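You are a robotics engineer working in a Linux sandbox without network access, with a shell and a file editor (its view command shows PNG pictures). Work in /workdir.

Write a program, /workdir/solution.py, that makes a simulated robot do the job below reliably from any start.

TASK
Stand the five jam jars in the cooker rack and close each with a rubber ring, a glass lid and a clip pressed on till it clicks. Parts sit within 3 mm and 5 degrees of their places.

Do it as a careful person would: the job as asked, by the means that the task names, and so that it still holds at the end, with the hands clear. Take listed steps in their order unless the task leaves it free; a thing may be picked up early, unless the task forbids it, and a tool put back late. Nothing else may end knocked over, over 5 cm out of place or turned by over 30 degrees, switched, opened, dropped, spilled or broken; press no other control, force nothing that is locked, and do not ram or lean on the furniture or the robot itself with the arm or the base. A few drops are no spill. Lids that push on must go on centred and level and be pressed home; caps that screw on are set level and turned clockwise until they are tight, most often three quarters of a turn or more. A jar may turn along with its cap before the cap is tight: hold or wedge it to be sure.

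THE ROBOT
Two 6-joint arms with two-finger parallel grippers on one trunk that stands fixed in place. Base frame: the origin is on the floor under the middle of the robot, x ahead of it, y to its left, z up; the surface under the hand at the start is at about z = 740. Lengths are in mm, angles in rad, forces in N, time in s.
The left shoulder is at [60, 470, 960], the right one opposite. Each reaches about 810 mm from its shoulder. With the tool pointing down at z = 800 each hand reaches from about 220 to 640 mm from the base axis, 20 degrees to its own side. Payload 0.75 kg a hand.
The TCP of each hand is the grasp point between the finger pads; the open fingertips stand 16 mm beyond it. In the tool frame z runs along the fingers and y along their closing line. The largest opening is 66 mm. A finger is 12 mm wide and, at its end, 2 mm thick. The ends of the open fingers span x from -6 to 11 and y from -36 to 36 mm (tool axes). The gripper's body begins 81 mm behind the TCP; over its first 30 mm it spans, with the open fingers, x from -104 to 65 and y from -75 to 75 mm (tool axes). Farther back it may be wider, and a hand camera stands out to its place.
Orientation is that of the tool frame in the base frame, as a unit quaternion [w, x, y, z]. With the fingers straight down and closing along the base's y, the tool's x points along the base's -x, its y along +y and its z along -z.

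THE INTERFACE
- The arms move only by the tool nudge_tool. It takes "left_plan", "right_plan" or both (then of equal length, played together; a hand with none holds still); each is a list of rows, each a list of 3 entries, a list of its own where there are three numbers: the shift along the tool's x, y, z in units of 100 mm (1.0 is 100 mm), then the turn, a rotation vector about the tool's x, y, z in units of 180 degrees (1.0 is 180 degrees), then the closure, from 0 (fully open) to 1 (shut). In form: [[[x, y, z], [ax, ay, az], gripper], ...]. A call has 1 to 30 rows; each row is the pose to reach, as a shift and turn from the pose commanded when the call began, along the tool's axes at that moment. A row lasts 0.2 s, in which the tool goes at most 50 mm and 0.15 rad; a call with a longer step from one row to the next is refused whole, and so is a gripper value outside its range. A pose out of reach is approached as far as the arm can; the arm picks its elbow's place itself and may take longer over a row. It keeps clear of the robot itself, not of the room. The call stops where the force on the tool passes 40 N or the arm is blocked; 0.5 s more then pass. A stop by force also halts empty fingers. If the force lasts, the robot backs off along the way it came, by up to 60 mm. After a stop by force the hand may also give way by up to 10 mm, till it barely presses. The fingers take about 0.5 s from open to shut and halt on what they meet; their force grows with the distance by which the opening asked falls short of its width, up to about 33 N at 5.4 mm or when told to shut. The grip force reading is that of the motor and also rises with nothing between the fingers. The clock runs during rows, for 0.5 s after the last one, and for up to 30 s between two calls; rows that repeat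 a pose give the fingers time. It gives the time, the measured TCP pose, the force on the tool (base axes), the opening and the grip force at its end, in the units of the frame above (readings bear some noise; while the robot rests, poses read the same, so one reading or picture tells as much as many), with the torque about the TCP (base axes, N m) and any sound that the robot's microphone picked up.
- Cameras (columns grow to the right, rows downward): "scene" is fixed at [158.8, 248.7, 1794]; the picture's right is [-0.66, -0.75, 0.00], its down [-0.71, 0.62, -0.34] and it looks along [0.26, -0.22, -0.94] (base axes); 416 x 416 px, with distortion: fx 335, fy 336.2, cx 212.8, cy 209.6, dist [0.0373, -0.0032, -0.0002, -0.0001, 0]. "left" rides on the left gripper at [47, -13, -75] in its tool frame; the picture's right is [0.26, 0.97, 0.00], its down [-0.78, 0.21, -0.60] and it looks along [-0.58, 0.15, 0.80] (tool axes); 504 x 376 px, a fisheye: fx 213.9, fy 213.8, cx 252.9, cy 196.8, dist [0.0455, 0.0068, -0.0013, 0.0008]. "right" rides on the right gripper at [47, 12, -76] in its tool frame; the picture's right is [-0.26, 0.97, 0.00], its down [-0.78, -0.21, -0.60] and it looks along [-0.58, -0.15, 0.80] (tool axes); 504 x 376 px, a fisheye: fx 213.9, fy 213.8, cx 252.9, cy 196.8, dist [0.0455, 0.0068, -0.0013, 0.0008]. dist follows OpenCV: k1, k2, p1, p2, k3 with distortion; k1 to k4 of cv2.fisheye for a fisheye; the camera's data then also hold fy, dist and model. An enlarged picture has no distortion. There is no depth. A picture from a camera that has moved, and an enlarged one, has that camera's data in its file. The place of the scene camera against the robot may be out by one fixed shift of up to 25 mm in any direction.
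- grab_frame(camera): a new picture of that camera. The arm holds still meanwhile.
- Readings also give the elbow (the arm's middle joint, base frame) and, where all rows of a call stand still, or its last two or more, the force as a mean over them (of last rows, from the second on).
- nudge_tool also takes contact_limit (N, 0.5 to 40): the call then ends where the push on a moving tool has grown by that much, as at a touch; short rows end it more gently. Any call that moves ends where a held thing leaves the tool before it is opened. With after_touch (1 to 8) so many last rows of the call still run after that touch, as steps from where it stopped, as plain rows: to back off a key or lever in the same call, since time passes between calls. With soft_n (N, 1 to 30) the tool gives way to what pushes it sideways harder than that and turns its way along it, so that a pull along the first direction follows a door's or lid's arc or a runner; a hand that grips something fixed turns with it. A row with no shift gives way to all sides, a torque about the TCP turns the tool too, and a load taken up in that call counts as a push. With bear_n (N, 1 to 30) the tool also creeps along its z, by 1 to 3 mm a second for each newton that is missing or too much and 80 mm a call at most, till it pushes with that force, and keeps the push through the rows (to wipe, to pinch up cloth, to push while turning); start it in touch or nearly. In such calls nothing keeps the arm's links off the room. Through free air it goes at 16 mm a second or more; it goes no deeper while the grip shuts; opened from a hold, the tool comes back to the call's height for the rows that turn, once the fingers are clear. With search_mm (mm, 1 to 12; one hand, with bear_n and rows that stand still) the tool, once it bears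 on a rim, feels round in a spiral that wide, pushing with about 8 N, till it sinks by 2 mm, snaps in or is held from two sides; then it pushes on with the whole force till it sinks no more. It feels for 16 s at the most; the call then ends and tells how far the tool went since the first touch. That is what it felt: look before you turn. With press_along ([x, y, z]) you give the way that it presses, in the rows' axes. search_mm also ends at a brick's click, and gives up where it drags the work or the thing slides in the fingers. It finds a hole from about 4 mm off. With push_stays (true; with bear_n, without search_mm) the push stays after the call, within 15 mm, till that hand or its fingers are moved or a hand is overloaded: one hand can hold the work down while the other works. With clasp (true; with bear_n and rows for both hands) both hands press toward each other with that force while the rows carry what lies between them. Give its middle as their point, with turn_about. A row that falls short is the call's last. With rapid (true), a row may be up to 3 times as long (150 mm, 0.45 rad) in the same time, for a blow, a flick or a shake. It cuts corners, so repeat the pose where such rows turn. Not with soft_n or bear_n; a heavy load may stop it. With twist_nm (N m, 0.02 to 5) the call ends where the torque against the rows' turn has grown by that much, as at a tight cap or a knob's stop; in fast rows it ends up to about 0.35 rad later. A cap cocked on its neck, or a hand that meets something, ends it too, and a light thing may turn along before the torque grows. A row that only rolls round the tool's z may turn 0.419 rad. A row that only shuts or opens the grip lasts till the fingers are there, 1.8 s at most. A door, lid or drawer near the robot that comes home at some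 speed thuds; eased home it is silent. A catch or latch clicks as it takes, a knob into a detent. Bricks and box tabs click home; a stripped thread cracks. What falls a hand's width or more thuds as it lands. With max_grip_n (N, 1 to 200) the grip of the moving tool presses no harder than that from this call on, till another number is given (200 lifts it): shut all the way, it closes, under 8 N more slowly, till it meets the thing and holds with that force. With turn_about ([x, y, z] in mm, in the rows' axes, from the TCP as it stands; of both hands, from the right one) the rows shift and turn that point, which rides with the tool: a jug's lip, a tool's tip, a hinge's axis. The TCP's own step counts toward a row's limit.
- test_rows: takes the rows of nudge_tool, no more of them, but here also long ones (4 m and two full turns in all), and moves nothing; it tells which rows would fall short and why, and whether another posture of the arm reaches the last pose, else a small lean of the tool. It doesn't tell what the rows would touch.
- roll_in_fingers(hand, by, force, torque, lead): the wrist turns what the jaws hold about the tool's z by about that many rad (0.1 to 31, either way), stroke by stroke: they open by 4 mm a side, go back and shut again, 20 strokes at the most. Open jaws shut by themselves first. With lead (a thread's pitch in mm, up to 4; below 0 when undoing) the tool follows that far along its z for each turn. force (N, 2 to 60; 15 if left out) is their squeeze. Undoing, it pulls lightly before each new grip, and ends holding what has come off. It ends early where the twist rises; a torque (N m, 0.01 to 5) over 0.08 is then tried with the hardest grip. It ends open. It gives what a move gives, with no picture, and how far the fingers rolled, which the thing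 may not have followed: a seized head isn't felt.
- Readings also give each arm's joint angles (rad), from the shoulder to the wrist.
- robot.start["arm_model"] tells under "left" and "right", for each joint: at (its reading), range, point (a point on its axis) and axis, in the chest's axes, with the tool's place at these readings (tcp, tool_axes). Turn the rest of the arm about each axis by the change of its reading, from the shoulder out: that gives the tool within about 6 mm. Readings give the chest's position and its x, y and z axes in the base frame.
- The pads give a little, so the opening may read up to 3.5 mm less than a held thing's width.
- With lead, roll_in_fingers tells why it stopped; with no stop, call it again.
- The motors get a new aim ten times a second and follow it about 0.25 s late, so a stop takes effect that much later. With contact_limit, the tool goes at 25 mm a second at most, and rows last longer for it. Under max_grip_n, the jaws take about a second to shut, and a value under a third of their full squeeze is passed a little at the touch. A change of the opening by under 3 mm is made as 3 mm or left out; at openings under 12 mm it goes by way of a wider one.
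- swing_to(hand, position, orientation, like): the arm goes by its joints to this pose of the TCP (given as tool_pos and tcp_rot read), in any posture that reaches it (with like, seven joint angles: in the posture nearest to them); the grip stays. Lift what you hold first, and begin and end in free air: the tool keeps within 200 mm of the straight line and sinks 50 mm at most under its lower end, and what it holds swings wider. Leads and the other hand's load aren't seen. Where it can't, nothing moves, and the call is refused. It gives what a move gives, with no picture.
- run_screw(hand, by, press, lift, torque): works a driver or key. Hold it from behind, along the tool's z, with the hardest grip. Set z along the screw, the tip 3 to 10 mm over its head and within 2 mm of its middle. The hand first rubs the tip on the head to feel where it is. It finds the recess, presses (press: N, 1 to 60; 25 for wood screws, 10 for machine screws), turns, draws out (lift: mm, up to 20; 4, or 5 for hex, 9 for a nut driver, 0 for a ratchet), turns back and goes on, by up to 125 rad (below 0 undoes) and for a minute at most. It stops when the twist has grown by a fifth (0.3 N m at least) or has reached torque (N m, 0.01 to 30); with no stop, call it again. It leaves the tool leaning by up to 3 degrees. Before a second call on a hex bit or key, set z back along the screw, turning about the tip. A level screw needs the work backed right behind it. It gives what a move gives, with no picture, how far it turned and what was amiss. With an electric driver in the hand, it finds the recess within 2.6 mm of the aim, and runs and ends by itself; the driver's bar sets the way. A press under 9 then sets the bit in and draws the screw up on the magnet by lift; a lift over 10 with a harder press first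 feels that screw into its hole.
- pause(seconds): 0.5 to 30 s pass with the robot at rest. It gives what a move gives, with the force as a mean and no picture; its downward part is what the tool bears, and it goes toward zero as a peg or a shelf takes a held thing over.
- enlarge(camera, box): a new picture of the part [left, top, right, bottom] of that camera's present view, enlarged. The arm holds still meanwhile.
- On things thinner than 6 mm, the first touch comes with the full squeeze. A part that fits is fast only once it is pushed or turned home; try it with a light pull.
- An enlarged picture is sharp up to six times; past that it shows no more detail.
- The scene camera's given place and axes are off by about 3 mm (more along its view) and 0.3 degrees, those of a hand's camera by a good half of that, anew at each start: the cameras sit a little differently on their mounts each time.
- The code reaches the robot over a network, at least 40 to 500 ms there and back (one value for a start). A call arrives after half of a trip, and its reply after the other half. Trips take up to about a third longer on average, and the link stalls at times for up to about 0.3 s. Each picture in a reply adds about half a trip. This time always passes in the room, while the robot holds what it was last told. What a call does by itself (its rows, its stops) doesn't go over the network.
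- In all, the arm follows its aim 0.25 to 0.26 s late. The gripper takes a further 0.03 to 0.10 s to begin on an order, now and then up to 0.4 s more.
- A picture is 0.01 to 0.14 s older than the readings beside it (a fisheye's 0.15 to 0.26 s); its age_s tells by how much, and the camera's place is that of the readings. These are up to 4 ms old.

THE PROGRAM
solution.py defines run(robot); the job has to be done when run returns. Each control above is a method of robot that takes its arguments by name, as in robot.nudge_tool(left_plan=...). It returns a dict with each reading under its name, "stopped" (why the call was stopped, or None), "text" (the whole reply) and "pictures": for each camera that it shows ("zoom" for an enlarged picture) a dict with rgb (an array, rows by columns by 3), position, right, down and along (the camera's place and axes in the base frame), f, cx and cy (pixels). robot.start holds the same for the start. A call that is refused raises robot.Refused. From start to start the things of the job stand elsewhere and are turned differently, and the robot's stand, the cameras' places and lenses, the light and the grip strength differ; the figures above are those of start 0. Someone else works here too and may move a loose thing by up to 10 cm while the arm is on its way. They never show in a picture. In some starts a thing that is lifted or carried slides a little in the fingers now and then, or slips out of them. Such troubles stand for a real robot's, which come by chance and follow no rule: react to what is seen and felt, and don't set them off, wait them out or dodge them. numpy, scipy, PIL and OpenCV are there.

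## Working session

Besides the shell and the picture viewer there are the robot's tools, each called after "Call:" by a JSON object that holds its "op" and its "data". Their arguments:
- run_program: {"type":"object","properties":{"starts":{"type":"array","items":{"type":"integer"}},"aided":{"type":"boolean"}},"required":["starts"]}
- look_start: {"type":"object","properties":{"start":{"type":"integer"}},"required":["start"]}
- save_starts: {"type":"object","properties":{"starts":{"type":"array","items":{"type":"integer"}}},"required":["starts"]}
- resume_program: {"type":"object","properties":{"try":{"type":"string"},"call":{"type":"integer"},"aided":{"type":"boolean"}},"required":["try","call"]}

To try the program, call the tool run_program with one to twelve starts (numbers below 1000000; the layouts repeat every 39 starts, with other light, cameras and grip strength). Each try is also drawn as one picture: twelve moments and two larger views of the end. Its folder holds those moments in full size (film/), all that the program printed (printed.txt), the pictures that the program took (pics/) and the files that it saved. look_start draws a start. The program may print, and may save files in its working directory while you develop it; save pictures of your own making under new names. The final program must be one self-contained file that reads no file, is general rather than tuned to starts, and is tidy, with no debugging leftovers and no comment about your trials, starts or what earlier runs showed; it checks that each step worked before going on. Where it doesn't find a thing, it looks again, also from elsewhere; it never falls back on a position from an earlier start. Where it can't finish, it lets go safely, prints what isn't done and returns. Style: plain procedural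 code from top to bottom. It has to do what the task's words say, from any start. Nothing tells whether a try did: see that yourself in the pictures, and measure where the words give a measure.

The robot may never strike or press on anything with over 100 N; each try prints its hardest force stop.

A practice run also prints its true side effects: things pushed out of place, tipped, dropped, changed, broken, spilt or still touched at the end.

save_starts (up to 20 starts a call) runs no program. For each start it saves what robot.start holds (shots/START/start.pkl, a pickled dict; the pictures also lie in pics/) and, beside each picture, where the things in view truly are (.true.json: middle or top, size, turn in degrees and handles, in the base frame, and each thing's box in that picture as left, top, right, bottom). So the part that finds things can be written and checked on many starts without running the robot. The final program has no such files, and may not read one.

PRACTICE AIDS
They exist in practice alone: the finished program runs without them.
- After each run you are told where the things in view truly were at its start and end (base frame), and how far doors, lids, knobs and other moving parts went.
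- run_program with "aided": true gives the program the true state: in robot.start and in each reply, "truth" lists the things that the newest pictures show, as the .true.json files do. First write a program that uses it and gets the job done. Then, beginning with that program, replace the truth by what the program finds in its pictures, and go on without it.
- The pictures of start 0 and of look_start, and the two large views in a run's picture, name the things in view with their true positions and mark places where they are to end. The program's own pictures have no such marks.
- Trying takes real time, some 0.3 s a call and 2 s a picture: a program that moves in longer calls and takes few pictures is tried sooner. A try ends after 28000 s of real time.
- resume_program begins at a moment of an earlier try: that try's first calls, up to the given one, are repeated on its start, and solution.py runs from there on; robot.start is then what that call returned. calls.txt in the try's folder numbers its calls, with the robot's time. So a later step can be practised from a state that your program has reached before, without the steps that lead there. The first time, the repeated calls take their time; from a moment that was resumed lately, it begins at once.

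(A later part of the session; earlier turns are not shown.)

```bash
cd /workdir && wc -l src/*.py && cat src/a_core.py
```

```text
  465 src/a_core.py
  156 src/b_rack.py
  299 src/c_parts.py
  232 src/d_world.py
   52 src/dev.py
  220 src/e_plan.py
  330 src/f_job.py
 1754 total
"""Stand five jam jars in the cooker rack and close each with a ring, a lid and a clip."""
import cv2
import numpy as np
from scipy.optimize import least_squares
from scipy.spatial.transform import Rotation

# ---------------------------------------------------------------- geometry (mm, rad)

TABLE = 740.0
UP = np.array([0.0, 0.0, 1.0])
LEVEL = 0 * UP, np.eye(3)
SIDE = {"left": -1.0, "right": 1.0}
UPPER_ARM = np.array([60.0, 0.0, 300.0])
FOREARM = 300.0
HAND = 199.75
JOINT_LOW = np.array([-2.9, -1.7, 0.45, -2.0, -1.7, -2.95])
JOINT_HIGH = np.array([2.9, 1.22, 2.95, 2.0, 2.12, 2.95])
TRUNK_EDGE = np.array([168.0, 831.0])
HAND_BALLS = np.array([[0, -33, -3, 27], [0, 33, -3, 27], [0, -21, -76, 62], [0, 21, -76, 62], [-45, 0, -105, 66.0]])
USUAL_LAG = np.array([[0, -22, -9, 0, 0, 0], [5.5, 13, 5, 3, 2, 4]]).T * 1e-3


def turn(vector):
    return cv2.Rodrigues(np.asarray(vector, float))[0]


def turn_vector(matrix):
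    return Rotation.from_matrix(matrix).as_rotvec()


def rot_y(angle):
    c, s = np.cos(angle), np.sin(angle)
    return np.array([[c, 0 * c, -s], [0 * c, 1 + 0 * c, 0 * c], [s, 0 * c, c]]).T


def rot_z(angle):
    c, s = np.cos(angle), np.sin(angle)
    return np.array([[c, s, 0 * c], [-s, c, 0 * c], [0 * c, 0 * c, 1 + 0 * c]]).T


def undone(axes):
    return np.swapaxes(axes, -1, -2)


def wrap(angle):
    return (angle + np.pi) % (2 * np.pi) - np.pi


def heading(vector):
    return np.arctan2(vector[..., 1], vector[..., 0])


def flat(angle):
    return np.array([np.cos(angle), np.sin(angle), 0.0])


def at_height(point, z):
    return np.array([point[0], point[1], z], float)


def apart(a, b):
    return np.hypot(a[..., 0] - b[..., 0], a[..., 1] - b[..., 1])


def aim(azimuth, lean):
    """Tool axes with the fingers down, leaning by lean toward azimuth and closing level."""
    return rot_z(azimuth) @ rot_y(np.pi - lean)


def placed(pose, points):
    return pose[0] + np.asarray(points, float) @ pose[1].T


def composed(a, b):
    """Pose b, given in the frame of pose a. A pose is a place and a matrix of axes, or arrays of them."""
    return a[0] + (a[1] @ b[0][..., None])[..., 0], a[1] @ b[1]


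def inverted(pose):
    return -pose[1].T @ pose[0], pose[1].T


def raised(pose, height):
    return pose[0] + height * UP, pose[1]


def moved(pose, change):
    """A pose after a shift and a turn along its own axes."""
    return composed(pose, (change[:3], turn(change[3:])))


def blend(a, b, part):
    return a[0] + (b[0] - a[0]) * part, turn(turn_vector(b[1] @ a[1].T) * part) @ a[1]


def circle(centre, radius, count=24):
    angles = (np.arange(count) + 0.5) * 2 * np.pi / count
    return np.asarray(centre, float) + radius * np.stack([np.cos(angles), np.sin(angles), 0 * angles], 1)


# ---------------------------------------------------------------- arm model

def shoulder(hand):
    return np.array([60.0, -470.0 * SIDE[hand], 960.0])


def chain(hand, q, faults=None):
    """Frames before each joint and at the tool; faults holds a small shift and turn for each."""
    s = SIDE[hand]
    turns = [rot_z(s * q[0]), rot_y(q[1]), rot_y(q[2]), rot_z(s * q[3]), rot_y(q[4]), rot_z(s * q[5]), np.eye(3)]
    links = [0 * UP, UPPER_ARM, FOREARM * UP, 0 * UP, 0 * UP, HAND * UP, 0 * UP]
    place, axes, frames = shoulder(hand), np.eye(3), []
    for k in range(7):
        if faults is not None:
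            place, axes = place + axes @ faults[k, :3], axes @ turn(faults[k, 3:])
        frames.append((place, axes))
        axes = axes @ turns[k]
        place = place + axes @ links[k]
    return frames


def tool_at(hand, q, faults=None):
    return chain(hand, q, faults)[-1]


def joints_for(hand, pose, like=None):
    """Joint angles for a pose as the motors read it, with the wrist turned as in like; out of reach, the arm is straight."""
    s, upper, bend = SIDE[hand], np.linalg.norm(UPPER_ARM), np.arctan2(UPPER_ARM[0], UPPER_ARM[2])
    wrist = pose[0] - HAND * pose[1][..., 2] - shoulder(hand)
    elbow = np.arccos(np.clip(((wrist ** 2).sum(-1) - upper ** 2 - FOREARM ** 2) / (2 * upper * FOREARM), -1, 1))
    lift = np.arctan2(apart(wrist, 0 * UP), wrist[..., 2]) - np.arctan2(FOREARM * np.sin(elbow), upper + FOREARM * np.cos(elbow))
    m = np.moveaxis(undone(rot_z(heading(wrist)) @ rot_y(lift + elbow)) @ pose[1], (-2, -1), (0, 1))
    roll = 0.0 if like is None else s * like[3]
    sign = np.where(m[0, 2] * np.cos(roll) + m[1, 2] * np.sin(roll) > (-0.3 * abs(m[1, 2]) if like is None else 0), 1.0, -1.0)
    return np.array([s * heading(wrist), lift - bend, elbow + bend, s * np.arctan2(sign * m[1, 2], sign * m[0, 2]),
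                     sign * np.arccos(np.clip(m[2, 2], -1, 1)), s * np.arctan2(sign * m[2, 1], -sign * m[2, 0])])


def finger_points(gap):
    """Points along the edges of one finger and then the other, in the tool frame."""
    return np.array([(x, s * y, 16 - back) for s in (-1, 1) for back in (0, 12, 28, 46, 66)
                     for x in (-1.35 - 0.36 * back, 9 + 0.1 * back) for y in (gap / 2, gap / 2 + 2 + min(0.55 * back, 30))])


ARM = {}
HEARD = []
FAULT_SPREAD = np.array([[40, 40, 8, .006, .006, .08],
                         [1.5, 1.5, 1.5, .005, .025, .005],
                         [1.5, 1.5, 1.5, .005, .025, .005],
                         [2, 2, 1.5, .008, .008, .06],
                         [2, 2, 1.5, .005, .06, .005],
                         [1.5, 1.5, 1.5, .005, .005, .06],
                         [2, 2, 2, .004, .004, .004]])


def true_pose(hand):
    arm = ARM[hand]
    return tool_at(hand, arm["q"], arm["faults"])


def joints_to_reach(hand, pose, like=None, rounds=5):
    """What the joints must read for the tool to be truly at this pose."""
    q = joints_for(hand, pose, like)
    for _ in range(rounds):
        plain, real = tool_at(hand, q), tool_at(hand, q, ARM[hand]["faults"])
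        q = joints_for(hand, (pose[0] + plain[0] - real[0], pose[1] @ undone(real[1]) @ plain[1]), like)
    return q


def joint_margin(hand, q):
    """How far the joints are from their limits, the wrist from being straight, and the hand from the robot's trunk."""
    place, axes = tool_at(hand, q)
    balls = place[..., None, :] + HAND_BALLS[:, :3] @ undone(axes)
    from_trunk = (np.linalg.norm(np.maximum(balls[..., ::2] - TRUNK_EDGE, 0), axis=-1) - HAND_BALLS[:, 3]).min(-1)
    return np.min([np.minimum(q.T - JOINT_LOW, JOINT_HIGH - q.T).min(-1), abs(q[4]) - 0.22, (from_trunk - 8) / 150], 0)


def fit_faults(hand):
    """Fit the arm's faults to all poses at which its camera was truly located."""
    arm = ARM[hand]
    faults = arm["faults"].copy()
    for _ in range(5):
        rows, misses = [np.diag(1 / FAULT_SPREAD.ravel())], [-(faults / FAULT_SPREAD).ravel()]
        for q, seen in arm["located"]:
            frames = chain(hand, q, faults)
            place, axes = frames[-1]
            slope = np.hstack([np.block([[a, np.cross(a.T, place - p).T], [0 * a, a]]) for p, a in frames])
            weight = np.array([2.5, 2.5, 2.5, 500, 500, 500])
            miss = np.r_[seen[0] - place, turn_vector(seen[1] @ axes.T)] * weight
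            trust = 1.0 if arm["rough"] else min(1.0, (4.0 / (np.linalg.norm(miss) + 1e-9)) ** 0.5)
            rows.append(trust * slope * weight[:, None])
            misses.append(trust * miss)
        faults += np.linalg.lstsq(np.vstack(rows), np.hstack(misses), rcond=None)[0].reshape(7, 6)
        arm["rough"] = False
    arm["faults"] = faults


# ---------------------------------------------------------------- motion

def take_readings(reply):
    for hand in SIDE:
        w, x, y, z = reply[hand + "_tcp_rot"]
        read = np.array(reply[hand + "_tool_pos"], float), Rotation.from_quat([x, y, z, w]).as_matrix()
        ARM[hand].update(read=read, q=joints_for(hand, read, np.delete(reply[hand + "_joint angles"], 2)), gap=reply[hand + "_finger_gap"],
                         force=np.array(reply.get(hand + "_mean force", reply[hand + "_force"])))
    HEARD.extend(line for line in reply.get("text", "").splitlines() if line.startswith("heard"))
    return reply


def set_up_arms(robot):
    for hand in SIDE:
        ARM[hand] = dict(faults=np.zeros((7, 6)), located=[], views=[], rough=True, closure=0.0, parked=False, load=np.zeros((0, 3)),
                         balance=np.ones(3), lag=USUAL_LAG.copy(), doubt=np.array([np.eye(2) * 0.003 ** 2] * 6))
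    take_readings(robot.start)
    for hand, arm in ARM.items():
        view = as_view(robot.start["pictures"][hand])
        place, axes = arm["sent"] = arm["read"]
        arm["lens"] = view
        arm["mount"] = axes.T @ (view["place"] - place), axes.T @ view["axes"]


def lag_scale(hand, q):
    """The shoulder sags and rubs the more, the farther out the wrist is."""
    return np.array([1, max(apart(chain(hand, q)[4][0], shoulder(hand)), 220) / 520, 1, 1, 1, 1])


def lag_for(hand, q, way):
    """How far each joint's command must lead it; way runs from -1 (back) over 0 (at rest) to 1."""
    sag, rub = ARM[hand]["lag"].T
    return (sag + way * rub) * lag_scale(hand, q)


def learn_lag(hand, aimed, way):
    """Filter each driven joint's sag and friction from how far short of its command it came to rest."""
    arm = ARM[hand]
    seen = (aimed - arm["q"]) / lag_scale(hand, arm["q"])
    for j in np.flatnonzero(abs(way) == 1):
        slope, doubt = np.array([1, way[j]]), arm["doubt"][j]
        gain = doubt @ slope / (slope @ doubt @ slope + 0.0012 ** 2)
        arm["lag"][j] += gain * np.clip(seen[j] - slope @ arm["lag"][j], -0.015, 0.015)
        doubt -= np.outer(gain, slope @ doubt)
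    arm["lag"] = np.clip(arm["lag"], USUAL_LAG - [0.022, 0.006], USUAL_LAG + [0.022, 0.006])


def send(robot, hand, poses, closures=None):
    """Play commanded poses, cut into rows that the robot accepts."""
    arm = ARM[hand]
    closures = closures or [arm["closure"]] * len(poses)
    steps, before = [], arm["sent"]
    for pose, closure in zip(poses, closures):
        count = 1 + int(max(np.linalg.norm(pose[0] - before[0]) / 48, np.linalg.norm(turn_vector(pose[1] @ before[1].T)) / 0.14))
        steps += [(blend(before, pose, (k + 1) / count), closure) for k in range(count)]
        before = pose
    for first in range(0, len(steps), 30):
        place, axes = arm["sent"]
        part = steps[first:first + 30]
        rows = [[(axes.T @ (p - place) / 100).tolist(), (turn_vector(axes.T @ a) / np.pi).tolist(), float(c)] for (p, a), c in part]
        reply = take_readings(robot.nudge_tool(**{hand + "_plan": rows}))
        arm["sent"], arm["closure"] = part[-1]
        if "commanded pose is now the measured" in reply["text"]:
            arm["sent"] = arm["read"]
        if reply["stopped"]:
            break
    return reply


def follow(robot, hand, goals, step=35.0, touching=False):
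    """Go through true poses on straight lines, leading each joint by its sag and friction."""
    arm = ARM[hand]
    before, first, poses = arm["read"], arm["q"], []
    q = first
    for goal in goals:
        goal = tool_at(hand, joints_to_reach(hand, goal, q))
        count = 1 + int(max(np.linalg.norm(goal[0] - before[0]) / step, np.linalg.norm(turn_vector(goal[1] @ before[1].T)) / 0.11))
        for k in range(count):
            q, q_before = joints_for(hand, blend(before, goal, (k + 1) / count), q), q
            way = np.clip((q - q_before) * count / 0.0015, -1, 1)
            aimed = q + lag_for(hand, q, way)
            poses.append(tool_at(hand, aimed))
        before = goal
    waist_at_rest = tool_at(hand, q + lag_for(hand, q, way * [0, 1, 1, 1, 1, 1]))
    reply = send(robot, hand, poses + [poses[-1], waist_at_rest])
    arm["doubt"] += np.diag([1, 0.05]) * (0.0004 + min(0.003, 0.015 * abs(q - first).max())) ** 2
    if not (reply["stopped"] or touching or "out of reach" in reply["text"]) and abs(arm["q"][4]) > 0.2 and arm["q"][2] > 0.42:
        learn_lag(hand, aimed, way)
    return not reply["stopped"] and np.linalg.norm(arm["read"][0] - goal[0]) < 40


def by_wrist(hand, goal, point):
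    """The goal, tilted a little about a point of the tool so that the wrist need only rise or sink."""
    target, lever = goal[0] + goal[1] @ point, goal[1] @ (point + HAND * UP)
    place, axes = true_pose(hand)
    wanted = target - place + HAND * axes[:, 2]
    wanted[2] = -np.sqrt(max(lever @ lever - wanted[:2] @ wanted[:2], 1))
    tilt = np.cross(lever, wanted) / (lever @ lever)
    axes = turn(tilt * min(1, 0.02 / (np.linalg.norm(tilt) + 1e-9))) @ goal[1]
    return target - axes @ point, axes


def lower(robot, hand, goal, entry, point):
    """Come straight down to a pose, with a point of the tool in line from entry mm above it; False if held up or out of line."""
    def miss():
        return placed(true_pose(hand), point) - placed(goal, point)

    free = follow(robot, hand, [raised(goal, entry + 20)], 8)
    for height in entry + np.array([10, 1, 0, -1, -2]):
        if not free or (height <= entry and (apart(miss(), 0 * UP) < 0.9 or miss()[2] < entry - 1.5)):
            break
        free = follow(robot, hand, [by_wrist(hand, raised(goal, min(height, miss()[2] - 0.7)), point)], 4)
    free = free and apart(miss(), 0 * UP) < 3.5
    for height in np.linspace(entry, 0, 2 + int(entry // 13))[1:]:
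        free = free and follow(robot, hand, [by_wrist(hand, raised(goal, height), point)], 4, touching=True) and miss()[2] < height + 5
    return free


def set_gap(robot, hand, gap):
    """Ask the fingers for this opening and wait for them."""
    closure = float(np.clip(1 - gap / 66.0, 0, 1))
    return send(robot, hand, [ARM[hand]["sent"]] * 3, [closure] * 3)


def swing(robot, hand, q):
    """Move the arm by its joints, through free air; a swing that the robot refuses is made in halves."""
    arm = ARM[hand]
    arm["doubt"] += np.diag([1, 0.05]) * 0.003 ** 2
    arm["parked"] = False
    goals = [q + lag_for(hand, q, np.sign(q - arm["q"]))]
    for _ in range(24):
        place, axes = tool_at(hand, goals[-1])
        x, y, z, w = Rotation.from_matrix(axes).as_quat().tolist()
        try:
            reply = take_readings(robot.swing_to(hand=hand, position=place.tolist(), orientation=[w, x, y, z], like=np.insert(goals[-1], 2, 0).tolist()))
        except robot.Refused:
            say("SWING REFUSED", goals[-1])  #dev
            goals.append((arm["q"] + goals[-1]) / 2)
            continue
        if reply["stopped"]:
            arm["sent"] = arm["read"]
            return False
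        arm["sent"] = place, axes
        goals.pop()
        if not goals:
            return not send(robot, hand, [arm["sent"]])["stopped"]
    return False


# ---------------------------------------------------------------- cameras

def as_view(picture):
    return dict(picture, place=np.array(picture["position"], float),
                axes=turn(turn_vector(np.array([picture["right"], picture["down"], picture["along"]], float).T)))


def project(view, points):
    d = (np.asarray(points, float) - view["place"]) @ view["axes"]
    k = view.get("dist")
    if view.get("model") == "fisheye":
        radius = np.hypot(d[..., 0], d[..., 1]) + 1e-9
        angle = np.arctan2(radius, d[..., 2])
        gain = angle * np.polyval([k[3], k[2], k[1], k[0], 1], angle ** 2) / radius
    else:
        gain = 1 / np.maximum(d[..., 2], 1e-3)
        if k is not None:
            gain = gain * np.polyval([k[1], k[0], 1], np.minimum((d[..., 0] ** 2 + d[..., 1] ** 2) * gain ** 2, 2))
    return np.stack([view["cx"] + view["f"] * gain * d[..., 0], view["cy"] + view.get("fy", view["f"]) * gain * d[..., 1]], -1)


def seen_from(view, hand, pose):
    """The same picture with its camera put where it is when the tool has this pose."""
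    place, axes = ARM[hand]["mount"]
    return dict(view, place=pose[0] + pose[1] @ place, axes=pose[1] @ axes)


def tool_of(view, hand):
    place, axes = ARM[hand]["mount"]
    tool_axes = view["axes"] @ axes.T
    return view["place"] - tool_axes @ place, tool_axes


def look(robot, hand, points, margin=8):
    """An enlarged picture of these points from the hand's camera, at its true place."""
    pixels = project(seen_from(ARM[hand]["lens"], hand, true_pose(hand)), points)
    low = np.clip(pixels.min(0) - margin, [45, 0], [420, 330])
    high = np.clip(pixels.max(0) + margin, low + 30, [460, 375])
    view = as_view(robot.enlarge(camera=hand, box=[int(v) for v in (*low, *high)])["pictures"]["zoom"])
    arm = ARM[hand]
    q = joints_for(hand, (arm["read"][0], view["axes"] @ arm["mount"][1].T), arm["q"])
    hidden = np.zeros(view["rgb"].shape[:2], np.float32)
    for finger in finger_points(arm["gap"]).reshape(2, -1, 3):
        cv2.fillConvexPoly(hidden, cv2.convexHull(project(seen_from(view, hand, LEVEL), finger).clip(-9999, 9999).astype(np.int32)), 1)
    balanced = np.uint8(np.minimum(view["rgb"] * arm["balance"], 255))
    return dict(seen_from(view, hand, tool_at(hand, q, arm["faults"])), rgb=balanced, hand=hand, q=q, fingers=hidden)


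def sample(image, pixels):
    grid = pixels.reshape(-1, pixels.shape[-2], 2).astype(np.float32)
    values = cv2.remap(image, grid[..., 0], grid[..., 1], cv2.INTER_LINEAR, borderMode=cv2.BORDER_CONSTANT, borderValue=[np.nan] * 4)
    return values.reshape(pixels.shape[:-1] + image.shape[2:])


def plan_grid(centre, half, grain):
    steps = np.arange(-half, half + grain / 2, grain)
    x, y = np.meshgrid(steps, steps, indexing="ij")
    return np.stack([x, y, 0 * x], -1) + centre


def brightness(view, blur=0.7):
    return cv2.GaussianBlur(view["rgb"].astype(np.float32).mean(2), (0, 0), blur)


def log_colours(view, blur=0.8):
    return np.log(cv2.GaussianBlur(view["rgb"].astype(np.float32), (0, 0), blur) + 20)


def is_table(colours):
    return colours[..., 0] - colours[..., 1] < -0.17


def is_jam(colours):
    return (colours[..., 0] - colours[..., 1] > 0.3) & (colours[..., 1] - colours[..., 2] < 0.15)


def is_rubber(colours):
    """Orange, and more so the darker it is, since wood looks orange in the shade."""
    red, green, blue = np.moveaxis(colours, -1, 0)
    return (red - green > np.minimum(0.22 + 0.75 * (5.62 - red), 0.55)) & (green - blue > 0.18)


def shifted(view, change):
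    return dict(view, place=view["place"] + change[:3], axes=turn(change[3:]) @ view["axes"])


def outline_pixels(view, points, along, outward):
    """Pixels of outline points, and the unit normals there that point outward."""
    pixels = project(view, points)
    step = project(view, points + 0.1 * along) - pixels
    normals = np.stack([step[:, 1], -step[:, 0]], 1)
    normals /= np.linalg.norm(normals, axis=1)[:, None] + 1e-12
    side = ((project(view, points + 0.1 * outward) - pixels) * normals).sum(1)
    return pixels, normals * np.where(side > 0, 1, -1)[:, None]


def find_edges(image, pixels, normals, reach, least, ridge=False):
    """Along each normal, where the image falls most steeply, or where it has a thin bright line."""
    offsets = np.arange(-reach - 2, reach + 2.01, 0.5)
    values = sample(image, pixels[:, None] + normals[:, None] * offsets[None, :, None])
    if ridge:
        strength = values[:, 4:-4] - np.maximum(values[:, :-8], values[:, 8:])
    else:
        strength = values[:, 2:-6] - values[:, 6:-2]
    strength, offsets = np.nan_to_num(strength), offsets[4:-4]
    best = np.argmax(strength * (1 - 0.4 * (offsets / reach) ** 2), 1)
    inner = np.clip(best, 1, len(offsets) - 2)
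    a, b, c = (strength[np.arange(len(pixels)), inner + k] for k in (-1, 0, 1))
    offset = offsets[inner] + 0.5 * np.clip(0.5 * (a - c) / np.minimum(a - 2 * b + c, -1e-6), -1, 1)
    return pixels + normals * offset[:, None], (best == inner) & (b > least)


def round_outline(centre, radius, count, sign=1):
    outward = circle(0 * UP, 1, count)
    return centre + radius * outward, np.cross(UP, outward), sign * outward


def joined(outlines):
    return [np.vstack(part) for part in zip(*outlines)]
```

```bash
cd /workdir && cat src/b_rack.py src/c_parts.py
```

```text
# ---------------------------------------------------------------- the rack as a landmark

PLATE = TABLE + 8.0
PLATE_RADIUS = 112.85
SOCKET_TOP = PLATE + 16.0
SOCKETS = np.array([76 * flat(np.pi / 2 + k * 2 * np.pi / 5) for k in range(5)])
HOLES = np.vstack([SOCKETS * 16 / 76, SOCKETS * 34 / 76, -SOCKETS * 34 / 76])
HANDLES = np.array([119 * flat(np.radians(angle)) for angle in (-6.5, -173.5)])
RACK = {}


def on_rack(points):
    return RACK["centre"] + np.asarray(points, float) @ rot_z(RACK["yaw"]).T


def match_holes(view, near, within, yaws):
    """Match the rack's holes near a point; gives their model points, where they seem to be, and the rack's yaw."""
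    grid = plan_grid(near, within, 0.7)
    plan = cv2.GaussianBlur(np.nan_to_num(sample(view["rgb"].astype(np.float32).min(2), project(view, grid))), (0, 0), 1.5)
    around = np.min([np.roll(plan, np.round(8 * flat(a)[:2]).astype(int), (0, 1)) for a in np.arange(8) * np.pi / 4], 0)
    depth = np.clip(around - plan, 0, None)
    peaks = np.argwhere((depth == cv2.dilate(depth, np.ones((11, 11)))) & (depth > 12))
    peaks = peaks[np.argsort(-depth[tuple(peaks.T)])[:25]]
    if len(peaks) < 7:
        return None
    spots = grid[tuple(peaks.T)]
    best = 0.0, None, None
    for yaw in yaws:
        for size in (0.9, 0.95, 1, 1.05, 1.1):
            pattern = size * HOLES @ rot_z(yaw).T
            tries = pattern[None, None] + (spots[:, None] - pattern[None, :5])[:, :, None]
            gaps = np.linalg.norm(tries.reshape(-1, 15, 1, 3) - spots, axis=3)
            scores = np.exp(-gaps.min(2) ** 2 / 18).sum(1)
            if scores.max() > best[0]:
                best = scores.max(), gaps[scores.argmax()], yaw
    found = best[1].min(1) < 6
    if found.sum() < 9:
        return None
    return HOLES[found], spots[best[1].argmin(1)[found]], best[2]


def locate_on_rack(view, spread, reaches):
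    """Shift the view's camera till the plate's edge and holes fit; also gives how many points of each fit."""
    image = brightness(view)
    points, along, outward = joined([round_outline(RACK["centre"], PLATE_RADIUS, 120)]
                                    + [round_outline(hole, 2.8, 8, -1) for hole in on_rack(HOLES)])
    change, scale = np.zeros(6), np.r_[[spread] * 3, [spread / 200] * 3]
    for reach in reaches:
        pixels, normals = outline_pixels(shifted(view, change), points, along, outward)
        edges, good = find_edges(image, pixels, normals, reach, 12)
        edges[120:], good[120:] = find_edges(image, pixels[120:], normals[120:], min(reach, 4), 12)

        def misses(change):
            return ((project(shifted(view, change), points) - edges) * normals).sum(1)

        change = least_squares(lambda c: np.r_[misses(c)[good], 0.3 * c / scale], change, loss="cauchy",
                               f_scale=max(0.3, reach / 8), x_scale=scale).x
    fits = good & (abs(misses(change)) < 0.7)
    return shifted(view, change), fits[:120].sum(), fits[120:].sum()


def locate_afresh(view):
    """The true place of a camera that sees the empty rack and may be centimetres off."""
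    match = match_holes(view, RACK["centre"], 110, RACK["yaw"] + np.radians([-12, -8, -4, 0, 4, 8, 12]))
    if match is None:
        return None
    change = least_squares(lambda c: np.r_[(project(shifted(view, c), on_rack(match[0])) - project(view, match[1])).ravel(), c[:3] / 8, c[3:] / 0.06],
                           np.zeros(6), loss="soft_l1", x_scale=[1, 1, 1, .01, .01, .01]).x
    view, on_edge, on_holes = locate_on_rack(shifted(view, change), 30, (14, 7, 3, 2))
    return view if on_edge > 55 and on_holes > 70 else None


def pose_looking_at(hand, point, azimuth, lean, distance, high=0.42, roll=0.0):
    """A tool pose whose camera has the point this far away, high above the picture's middle."""
    axes = aim(azimuth, lean) @ rot_z(roll)
    place, camera_axes = ARM[hand]["mount"]
    ray = axes @ camera_axes @ [0, -np.sin(high), np.cos(high)]
    return point - distance * ray - axes @ place, axes


def vantage(hand, point, distance, swivel=0.0, lean=0.15, high=0.42, roll=0.0):
    """The most upright pose in easy reach from which the hand's camera sees the point, or None."""
    azimuth = heading(point - shoulder(hand)) + swivel
    for lean in np.r_[np.arange(lean, 1.0, 0.09), np.arange(lean, -0.3, -0.09)]:
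        pose = pose_looking_at(hand, point, azimuth, lean, distance, high, roll)
        if joint_margin(hand, joints_to_reach(hand, pose)) > 0.05:
            return pose
    return None


def find_rack(robot):
    """Look over the table's middle till the rack's pattern of holes shows."""
    for hand, x, y in (("left", 480, 0), ("right", 480, 0), ("left", 480, 180), ("right", 480, -180), ("left", 360, 0), ("right", 600, 0)):
        spot = np.array([x, y, PLATE])
        swing(robot, hand, joints_to_reach(hand, vantage(hand, spot, 340, lean=0.3)))
        match = match_holes(look(robot, hand, circle(spot, 190)), spot, 200, np.radians(np.arange(-126, -54, 4)))
        if match is not None:
            RACK.update(centre=(match[1] - match[0] @ rot_z(match[2]).T).mean(0), yaw=match[2])
            return hand
        park(robot, hand)
    return None


def measure_fingers(robot, hand):
    """See where the open fingertips truly are against the camera, and put the TCP there."""
    arm = ARM[hand]
    outlines = [line_outline(np.array([[9, s * 32.85, 16], [-1.35, s * 32.85, 16], [-10.9, s * 35.6, -10]]), 0.8) for s in (-1, 1)]
    view = look(robot, hand, placed(true_pose(hand), joined(outlines)[0]), 20)
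    view = dict(seen_from(view, hand, LEVEL), fingers=0 * view["fingers"])
    (shift, _), found = fit_outline(view, joined(outlines), (-arm["faults"][6, :3], np.eye(3)), [3, 3, 4, 0, 0, 0])
    if found > 0.6:
        arm["mount"] = arm["mount"][0] - shift, arm["mount"][1]
        arm["located"] = [(q, (placed(seen, shift), seen[1])) for q, seen in arm["located"]]
        arm["faults"][6, :3] += shift
    return found > 0.6


def white_balance(views):
    """The gains for red, green and blue that make the rack's plate grey."""
    points = np.vstack([circle(RACK["centre"], radius, 60) for radius in (45, 60, 75, 90, 108)])
    colours = np.vstack([sample(np.float32(view["rgb"]), project(view, points)[None])[0] for view in views])
    colours = colours[(colours.max(1) < 245) & (colours.min(1) > 60)]
    cast = np.median(colours / colours.mean(1, keepdims=True), 0)
    return cast.max() / cast


def calibrate(robot, hand):
    """Look at the rack from many postures, and learn how the arm differs from its readings."""
    arm = ARM[hand]
    for swivel, lean, distance, roll in ((0, 10, 300, 0), (0, 35, 270, 0), (35, 30, 300, 0), (60, 25, 290, 0), (20, 15, 260, 60),
                                         (0, 40, 350, 0), (-35, 30, 300, 0), (-60, 25, 290, 0), (-20, 15, 260, -60), (0, 25, 240, 0)):
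        pose = vantage(hand, RACK["centre"], distance, np.radians(swivel), np.radians(lean), roll=np.radians(roll))
        if pose is None or pose[0][2] < TABLE + 125:
            continue
        swing(robot, hand, joints_to_reach(hand, pose))
        view = locate_afresh(look(robot, hand, circle(RACK["centre"], 115), 25 if arm["rough"] else 8))
        if view is not None:
            arm["located"].append((view["q"], tool_of(view, hand)))
            arm["views"].append(view)
            fit_faults(hand)
    return len(arm["located"]) >= 4


def find_handles(views):
    """Turn the rack's frame by fifths till its handles' posts stand out from what is on both sides of them."""
    fifths = np.arange(5) * 2 * np.pi / 5
    posts = np.array([(114 + 0.3 * z) * flat(heading(handle) + side) + z * UP for handle in HANDLES for side in (-0.1, 0.1) for z in range(8, 28, 3)])
    posts, score = on_rack(posts @ undone(rot_z(fifths))), 0
    for view in views:
        side = 4.5 * np.cross(posts - view["place"], UP) / apart(posts, view["place"])[..., None]
        left, post, right = (sample(log_colours(view), project(view, posts + k * side)) for k in (-1, 0, 1))
        standing_out = np.linalg.norm(post - left, axis=2) + np.linalg.norm(post - right, axis=2) - 2 * np.linalg.norm(left - right, axis=2)
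        score += np.clip(np.nan_to_num(standing_out), 0, 0.4).mean(1)
    RACK["yaw"] += fifths[score.argmax()]


# ---------------------------------------------------------------- the parts and how they look

HEIGHT = {"jar": 66.0, "ring": 2.0, "lid": 11.0, "clip": 14.0}
FLANGE = 60.0
CIRCLES = {"socket": [(27.0, 16), (28.2, 16)],
           "jar": [(22.2, 49), (28, 60), (17.4, 66), (19, 66), (20.4, 60), (28, 54.5)],
           "ring": [(28, 2), (21.2, 2)],
           "lid": [(27.9, 10), (21.4, 5), (26.8, 11), (27.9, 0)]}
JAR_CONES = [((19.8, 5.6), (22.2, 49)), ((21.7, 0), (25, 54.5)), ((28, 54.5), (28, 60)), ((19, 60), (19, 66))]
TAB_LINE = np.array([[27.1, 7, 2], [34.5, 5.5, 2], [36, 4, 2], [36, -4, 2], [34.5, -5.5, 2], [27.1, -7, 2]])
# A clip lying on its edge: x runs from the shoulders toward the arch, y from leg to leg.
CLIP_HALF = np.array([[-26.3, 31.6], [-21.75, 27.8], [-18.3, 29.4], [0, 29.4], [0, 21.8], [12.5, 9.0]])
CLIP_LINE = np.vstack([CLIP_HALF, CLIP_HALF[::-1] * [1, -1]])
# How a dropped part may come to rest over a point of the table: a jar on its side, a clip on its legs or on its back.
UPSETS = {"jar": [(np.array([-33, 0, 21.6]), rot_y(1.457))],
          "clip": [(np.array([7, 0, 26.3]), rot_y(-np.pi / 2)), (np.array([-7, 0, 12.9]), rot_y(np.pi / 2))]}
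MIDDLE = {"jar": 33 * UP, "ring": UP, "lid": 5 * UP, "clip": np.array([-7.0, 0, 7])}


def line_outline(corners, spacing):
    points, along = [], []
    for a, b in zip(corners[:-1], corners[1:]):
        length = np.linalg.norm(b - a)
        count = max(1, int(length / spacing))
        points += [a + (b - a) * (k + 1) / (count + 1) for k in range(count)]
        along += [(b - a) / length] * count
    return np.array(points), np.array(along)


def outline_of(kind, count=72):
    """Points on a part's edges, in its own frame, and the edges' directions there."""
    if kind == "clip":
        return line_outline(np.c_[CLIP_LINE, [HEIGHT["clip"]] * len(CLIP_LINE)], 1.2)
    return joined([round_outline(height * UP, radius, count)[:2] for radius, height in CIRCLES[kind]])


def solid_outline(kind, eye):
    """As outline_of, but with a ring's tab, and with all the edges of a clip's strip that face an eye at this place."""
    points, along = outline_of(kind, 240 if kind == "ring" else 72)
    if kind == "ring":
        return joined([(points[points[:, 0] < 27], along[points[:, 0] < 27]), line_outline(TAB_LINE, 0.6)])
    if kind != "clip":
        return points, along
    across, middle = np.cross(along, UP), points - 7 * UP
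    edges = [line_outline(np.array([[x, y, 0], [x, y, 14]]), 2.0) for x, y in CLIP_LINE]
    for side, level in ((-1, -1), (-1, 1), (1, -1), (1, 1)):
        shown = (side * ((eye - middle) * across).sum(1) > 0) | (level * (eye[2] - 7) > 0)
        edges.append(((middle + 0.4 * side * across + 7 * level * UP)[shown], along[shown]))
    return joined(edges)


def cone_outline(low, high, eye):
    """The edges that an eye beside it sees of a cone about the z axis between two circles, each a radius and a height."""
    edges = []
    for (radius, height), whole in ((low, eye[2] < low[1]), (high, eye[2] > high[1])):
        points, along, outward = round_outline(height * UP, radius, 48)
        shown = whole | (((eye - points) * outward).sum(1) > 0)
        edges.append((points[shown], along[shown]))
    for side in (-1, 1):
        outward = flat(heading(eye) + side * np.arccos(min(1, low[0] / apart(eye, 0 * UP))))
        edges.append(line_outline(np.array([radius * outward + height * UP for radius, height in (low, high)]), 1.5))
    return joined(edges)


def is_upset(kind, pose):
    return kind in UPSETS and abs(pose[1][2, 2]) < 0.5


def fit_outline(view, outline, pose, spread, thin=False):
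    """The pose, within about spread of the given one, at which the outline lies best on the picture's edges.

    With thin, the outline is a thin bright line. Also gives the share of the outline that was found.
    """
    image, spread = log_colours(view), np.asarray(spread, float)
    image[view["fingers"] > 0] = np.nan
    in_sight = sample(view["fingers"], project(view, placed(pose, outline[0]))[None])[0] != 1
    points, along = (part[in_sight] for part in outline)
    if len(points) < 15:
        return pose, 0.0
    trials = np.random.default_rng(1).uniform(-1, 1, (2500, 6))
    trials[0] = 0
    total, rows = np.zeros(6), np.arange(len(points))[:, None]
    for scale in (1, 0.6, 0.35, 0.2, 0.1, 0.05, 0.025):
        pixels, normals = outline_pixels(view, placed(pose, points), along @ pose[1].T, 0 * along)
        slope = np.stack([((project(view, placed(moved(pose, 0.01 * move), points)) - pixels) * normals).sum(1) * 100
                          for move in np.diag(spread * scale)], 1)
        shifts = slope @ trials.T
        reach = int(min(abs(shifts).max(), 150)) + 8
        values = sample(image, pixels[:, None] + normals[:, None] * np.arange(-reach, reach + 0.1, 0.5)[None, :, None])
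        if thin:
            side = int(round(1.6 * view["f"] / np.linalg.norm(pose[0] - view["place"]) + 2))
            grey = values.mean(2)
            strength = np.clip(grey - np.maximum(np.roll(grey, side, 1), np.roll(grey, -side, 1)), 0, None)
        else:
            strength = np.linalg.norm(np.roll(values, 2, 1) - np.roll(values, -2, 1), axis=2) / 1.7
        strength = np.nan_to_num(strength / (strength + 0.08)).astype(np.float32)
        smooth = cv2.GaussianBlur(strength, (0, 0), sigmaX=max(0.7, shifts.std() / 4), sigmaY=1e-3)
        scores = smooth[rows, np.clip(np.round(2 * (shifts + reach)).astype(int), 0, 4 * reach)].mean(0)
        scores -= 0.004 * ((total + trials * scale) ** 2 * (spread > 0)).sum(1)
        best = trials[np.argsort(-scores)[:5]].mean(0) * scale
        pose, total = moved(pose, best * spread), total + best
    return pose, float((strength[:, 2 * reach - 1:2 * reach + 2].max(1) > 0.4).mean())


def fit_part(view, kind, pose, spread):
    eye = (view["place"] - pose[0]) @ pose[1]
    if kind == "jar" and is_upset(kind, pose):
        return fit_outline(view, joined([cone_outline(*cone, eye) for cone in JAR_CONES]), pose, spread)
    return fit_outline(view, solid_outline(kind, eye), pose, spread)


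def edge_directions(plan):
    """For each cell, how clearly an edge runs there and which way, as a vector at twice its normal's angle."""
    gx, gy = (np.nan_to_num(cv2.Sobel(plan, cv2.CV_32F, k, 1 - k) / 8).reshape(plan.shape[:2] + (-1,)) for k in (0, 1))
    xx, yy, xy = (cv2.GaussianBlur(g.mean(2), (0, 0), 0.8) for g in (gx * gx, gy * gy, gx * gy))
    return np.stack([xx - yy, 2 * xy]) / (xx + yy + 0.035 ** 2)


def outline_match(directions, points, along, grain):
    """How well the edges agree with the outline, for each place of its origin."""
    middle = int(44 / grain)
    kernels = np.zeros((2, 2 * middle + 1, 2 * middle + 1), np.float32)
    cells = tuple(np.round(points[:, :2].T / grain).astype(int) + middle)
    np.add.at(kernels[0], cells, along[:, 1] ** 2 - along[:, 0] ** 2)
    np.add.at(kernels[1], cells, -2 * along[:, 0] * along[:, 1])
    return sum(cv2.filter2D(d, -1, k, borderType=cv2.BORDER_CONSTANT) for d, k in zip(directions, kernels)) / len(points)


def colours_at(view, points):
    """The colours at those of the points that are in sight; black if most are hidden."""
    colours = sample(np.where(view["fingers"][..., None] > 0, np.nan, log_colours(view)), project(view, points)[None])[0]
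    in_sight = np.isfinite(colours[:, 0])
    return colours[in_sight] if in_sight.mean() > 0.4 else np.zeros((1, 3))


def has_colour(view, kind, pose):
    """Whether jam is red, rubber orange and a lid pale green where this part would be; glare turns them white."""
    if kind == "jar":
        colours = colours_at(view, placed(pose, np.vstack([circle(49 * UP, r) for r in (10, 15, 20)])))
        return is_jam(colours).mean() > 0.15 and np.mean(is_jam(colours) | (colours.mean(1) > 4.9)) > 0.8
    if kind == "ring":
        return is_rubber(colours_at(view, placed(pose, circle(2 * UP, 24.6)))).mean() > 0.6
    if kind == "lid":
        colours = colours_at(view, placed(pose, np.vstack([circle(10 * UP, r) for r in (8, 16, 23)])))
        red, green, blue = np.median(colours, 0)
        if pose[0][2] > PLATE + 30:
            return red - green < 0.1
        around = colours_at(view, placed(pose, circle(5 * UP, 37)))
        glaring = np.percentile(colours, 10) > 5.4 and is_table(around).mean() > 0.7
        return glaring or (-0.21 < red - green < -0.03 and green - blue < 0.15 and green > np.percentile(around[:, 1], 30) + 0.25)
    return True


def tab_turned(view, pose):
    """A ring's pose, turned so that its x axis points along the tab, or None if no tab shows."""
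    outward = circle(0 * UP, 1, 180)
    ring, *beyond = sample(log_colours(view), project(view, placed(pose, [2 * UP + r * outward for r in (25, 30.5, 32, 33.5)])))
    unlike = np.mean(beyond, 0) - ring
    alike = np.nan_to_num(np.clip(1 - np.linalg.norm(unlike - 0.5 * unlike.mean(1, keepdims=True), axis=1) / 0.25, 0, 1))
    left, tab, right = (np.mean([np.roll(alike, k + side) for k in range(-3, 4)], 0) for side in (-11, 0, 11))
    fit = tab - np.maximum(left, right)
    pose, quality = fit_outline(view, line_outline(TAB_LINE, 0.6), (pose[0], pose[1] @ rot_z(heading(outward[fit.argmax()]))), [0, 0, 0, 0, 0, 0.08])
    return pose if quality > 0.5 and fit.max() > 0.2 else None


def spot(view, kind, near, within, most=4):
    """Parts of a kind that rest at about near's height within this distance: (quality, pose), the best first."""
    grain, found = 1.3, []
    grid = plan_grid(near, within + 36, grain)
    pixel_size = np.linalg.norm(near - view["place"]) / view["f"]
    points, along = outline_of(kind)
    if kind == "clip":
        grey = log_colours(view, 0.6).mean(2)
        ridges = cv2.morphologyEx(grey, cv2.MORPH_TOPHAT, np.ones((int(1.2 / pixel_size) * 2 + 3,) * 2))
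        plan = sample(cv2.GaussianBlur(ridges, (0, 0), 0.7 / pixel_size), project(view, grid + HEIGHT[kind] * UP))
        directions, yaws = edge_directions(plan), np.radians(np.arange(0, 360, 6))
        scores = np.array([outline_match(directions, points @ rot_z(yaw).T, along @ rot_z(yaw).T, grain) for yaw in yaws])
    else:
        image, yaws = log_colours(view, max(0.8, 0.5 / pixel_size)), [0.0]
        scores = np.mean([outline_match(edge_directions(sample(image, project(view, grid + points[k, 2] * UP))),
                                        points[k:k + 72], along[k:k + 72], grain) for k in (0, 72)], 0)[None]
    best = scores.max(0) * (np.linalg.norm(grid - near, axis=2) < within)
    peaks = np.argwhere((best == cv2.dilate(best, np.ones((13, 13)))) & (best > 0.22))
    for cell in map(tuple, peaks[np.argsort(-best[tuple(peaks.T)])][:3 * most]):
        pose = grid[cell], rot_z(yaws[scores[(slice(None),) + cell].argmax()])
        if len(found) < most and has_colour(view, kind, pose) and all(apart(pose[0], other[0]) > 30 for _, other in found):
            pose, quality = fit_outline(view, (points, along), pose, [2.5, 2.5, 0, 0, 0, 0.09 * (kind == "clip")], kind == "clip")
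            if quality > 0.5:
                found.append((quality, pose))
    return sorted(found, key=lambda entry: -entry[0])


def orange_in(view, known):
    """Where a picture shows rubber that belongs to none of the known rings."""
    orange = np.float32(is_rubber(log_colours(view)))
    for pose in known:
        for line in [circle(UP, radius) for radius in (21, 25, 29)] + [TAB_LINE]:
            cv2.polylines(orange, [project(view, placed(pose, line)).clip(-9999, 9999).astype(np.int32)], True, 0,
                          int(6 * view["f"] / np.linalg.norm(pose[0] - view["place"])) + 1)
    return cv2.GaussianBlur(orange, (0, 0), 1.0)


def ring_by_colour(views, near, within, known=()):
    """The rough pose of a ring that lies or leans any way about here, and how well it covers the rubber in the pictures."""
    masks, rng = [orange_in(view, known) for view in views], np.random.default_rng(2)

    def orange(points):
        return np.mean([np.nan_to_num(sample(mask, project(view, points))) for mask, view in zip(masks, views)], 0)

    def cover(tries, step):
        axes = undone(Rotation.from_rotvec(tries[:, 3:]).as_matrix())
        on, off = (orange(tries[:, None, :3] + np.vstack([circle(UP, 21.2 + s, 20), circle(UP, 28 - s, 21)]) @ axes) for s in (step, -step))
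        return (on - off).mean(1) - 0.02 * np.maximum(apart(tries, near) - within, 0)

    points = near + rng.uniform(-1, 1, (600, 600, 3)) * [within + 25, within + 25, 50]
    points = points[(orange(points) > 0.6) & (points[..., 2] > TABLE - 5)]
    if len(points) < 10:
        return None, 0.0
    tilts = rot_z(rng.uniform(0, 2 * np.pi, 20000))[:, :, 0] * 1.5 * rng.uniform(0, 1, (20000, 1)) ** 1.5
    tries = np.c_[rng.choice(points, 20000) - Rotation.from_rotvec(tilts).apply(rng.choice(circle(UP, 24.6), 20000)), tilts]
    for step in (3.4, 3.4, 3.4, 2.7, 2, 1.5, 1.2, 1, 0.8):
        best = tries[np.argsort(-cover(tries, step))[:60]]
        across = rng.normal(0, 0.5, (3000, 1)) * (rng.choice(best, 3000) - rng.choice(best, 3000))
        tries = np.vstack([best, np.repeat(best, 50, 0) + across + step * rng.normal(0, [0.3, 0.3, 0.5, 0.02, 0.02, 0], (3000, 6))])
    return (best[0, :3], turn(best[0, 3:])), cover(best[:1], 3)[0]


def locate_ring(views, near, known=()):
    """The pose of a ring within a finger's length of a pose, or None. A tilt looks much like its mirror image, so both are tried."""
    rough, cover = ring_by_colour(views, near[0], 25, known)
    if cover < 0.3:
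        return None
    fits = []
    for view in views:
        ray = (view["place"] - rough[0]) / np.linalg.norm(view["place"] - rough[0])
        mirrored = 2 * (rough[1][:, 2] @ ray) * ray - rough[1][:, 2]
        for place, normal in ((rough[0], rough[1][:, 2]), (rough[0], mirrored), (rough[0], UP), (near[0], UP)):
            start = place, rot_z(heading(normal)) @ rot_y(np.arctan(apart(normal, 0 * UP) / normal[2]))
            pose = fit_outline(view, outline_of("ring"), start, [3, 3, 3] + [0.1 * (normal is not UP)] * 2 + [0])[0]
            quality = np.mean([fit_outline(other, outline_of("ring"), pose, [1, 1, 1, 0, 0, 0])[1] for other in views])
            fits.append((quality + 0.05 * (normal is UP) + 0.1 * (pose[1][:, 2] @ near[1][:, 2] - 1), pose))
    quality, pose = max(fits, key=lambda fit: fit[0])
    note(views[0], "sight", "ring", pose, quality, (near[0], rot_z(heading(pose[1][:, 0])))); say("   cover", cover, "tilt", np.degrees(np.arccos(pose[1][2, 2])))  #dev
    if quality < 0.5:
        return None
    pose = pose[0], pose[1] @ rot_z(heading(near[1][:, 0] @ pose[1]))
    return next(filter(None, (tab_turned(view, pose) for view in views)), pose)


def blobs(view, kind, centre, within):
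    """The middles of patches of jam or, for a clip that shows its broad side, of narrow patches on the table; the clearest first."""
    grid = plan_grid(at_height(centre, TABLE + 24), within + 40, 2.0)
    colours = sample(log_colours(view), project(view, grid))
    mask = np.float32(is_jam(colours)) if kind == "jar" else cv2.morphologyEx(np.float32(~is_table(colours)), cv2.MORPH_TOPHAT, np.ones((13, 13)))
    density = cv2.GaussianBlur(mask, (0, 0), 7)
    peaks = (density == cv2.dilate(density, np.ones((21, 21)))) & (density > 0.12) & (apart(grid, centre) < within)
    return grid[peaks][np.argsort(-density[peaks])]


def fit_upset(view, kind, near):
    """The pose and quality of the best fit of a part that has fallen over about here, on the table or across the rack's sockets."""
    yaws = heading(near[1][:, 1]) - np.pi / 2 + np.radians(np.arange(-80, 100 if kind == "clip" else 280, 20))
    fits = [fit_part(view, kind, near, [4, 4, 4, 0.1, 0.1, 0]) if is_upset(kind, near) else (near, 0.0)]
    for place in blobs(view, kind, placed(near, MIDDLE[kind]), 45)[:2]:
        ground = SOCKET_TOP - 3 if apart(place, RACK["centre"]) < PLATE_RADIUS else TABLE
        starts = [composed((at_height(place, ground), rot_z(yaw)), upset) for upset in UPSETS[kind] for yaw in yaws]
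        for pose, _ in sorted((fit_part(view, kind, start, [0, 14, 14, 0.2, 0, 0]) for start in starts), key=lambda fit: -fit[1])[:4]:
            tilted, quality = fit_part(view, kind, pose, [10, 6, 6, 0.1, 0.3, 0])
            fits += [fit_part(view, kind, pose, [2, 3, 3, 0.05, 0.03, 0]), (tilted, quality - 0.05)]
    return max(fits, key=lambda fit: fit[1])


def fit_upright(view, kind, near):
    """The pose and quality of the best fit of a part about here; it counts as level unless a tilt fits clearly better."""
    starts = [(near[0], rot_z(heading(near[1][:, 0])))] + [pose for _, pose in spot(view, kind, near[0], 22, 1)]
    pose, quality = max((fit_part(view, kind, start, [2.5, 2.5, 2, 0, 0, 0.05 * (kind == "clip")]) for start in starts), key=lambda fit: fit[1])
    for start in (pose, near) if near[1][2, 2] < 0.999 else (pose,):
        tilted, better = fit_part(view, kind, start, [4, 4, 4, 0.2, 0.2, 0])
        if better > quality + 0.1:
            pose, quality = tilted, better
    return pose, quality * has_colour(view, kind, pose)


def locate(view, kind, near):
    """The pose of a part that lies about here, or None."""
    if kind == "ring":
        return locate_ring([view], near)
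    pose, quality = fit_upright(view, kind, near if near[1][2, 2] > 0.87 else (at_height(placed(near, MIDDLE[kind]), TABLE), np.eye(3)))
    if kind in UPSETS and quality < 0.72:
        upset, better = fit_upset(view, kind, near)
        note(view, "upset", kind, upset, better, near)  #dev
        if better > max(quality + 0.1, 0.8 if kind == "clip" else 0.6):
            return upset
    note(view, "sight", kind, pose, quality, (near[0], near[1] if kind == "clip" else np.eye(3)))  #dev
    if quality < (0.72 if kind == "clip" else 0.55):
        return None
    return pose if kind == "clip" else (pose[0], pose[1] @ rot_z(heading(near[1][:, 0] @ pose[1])))
```

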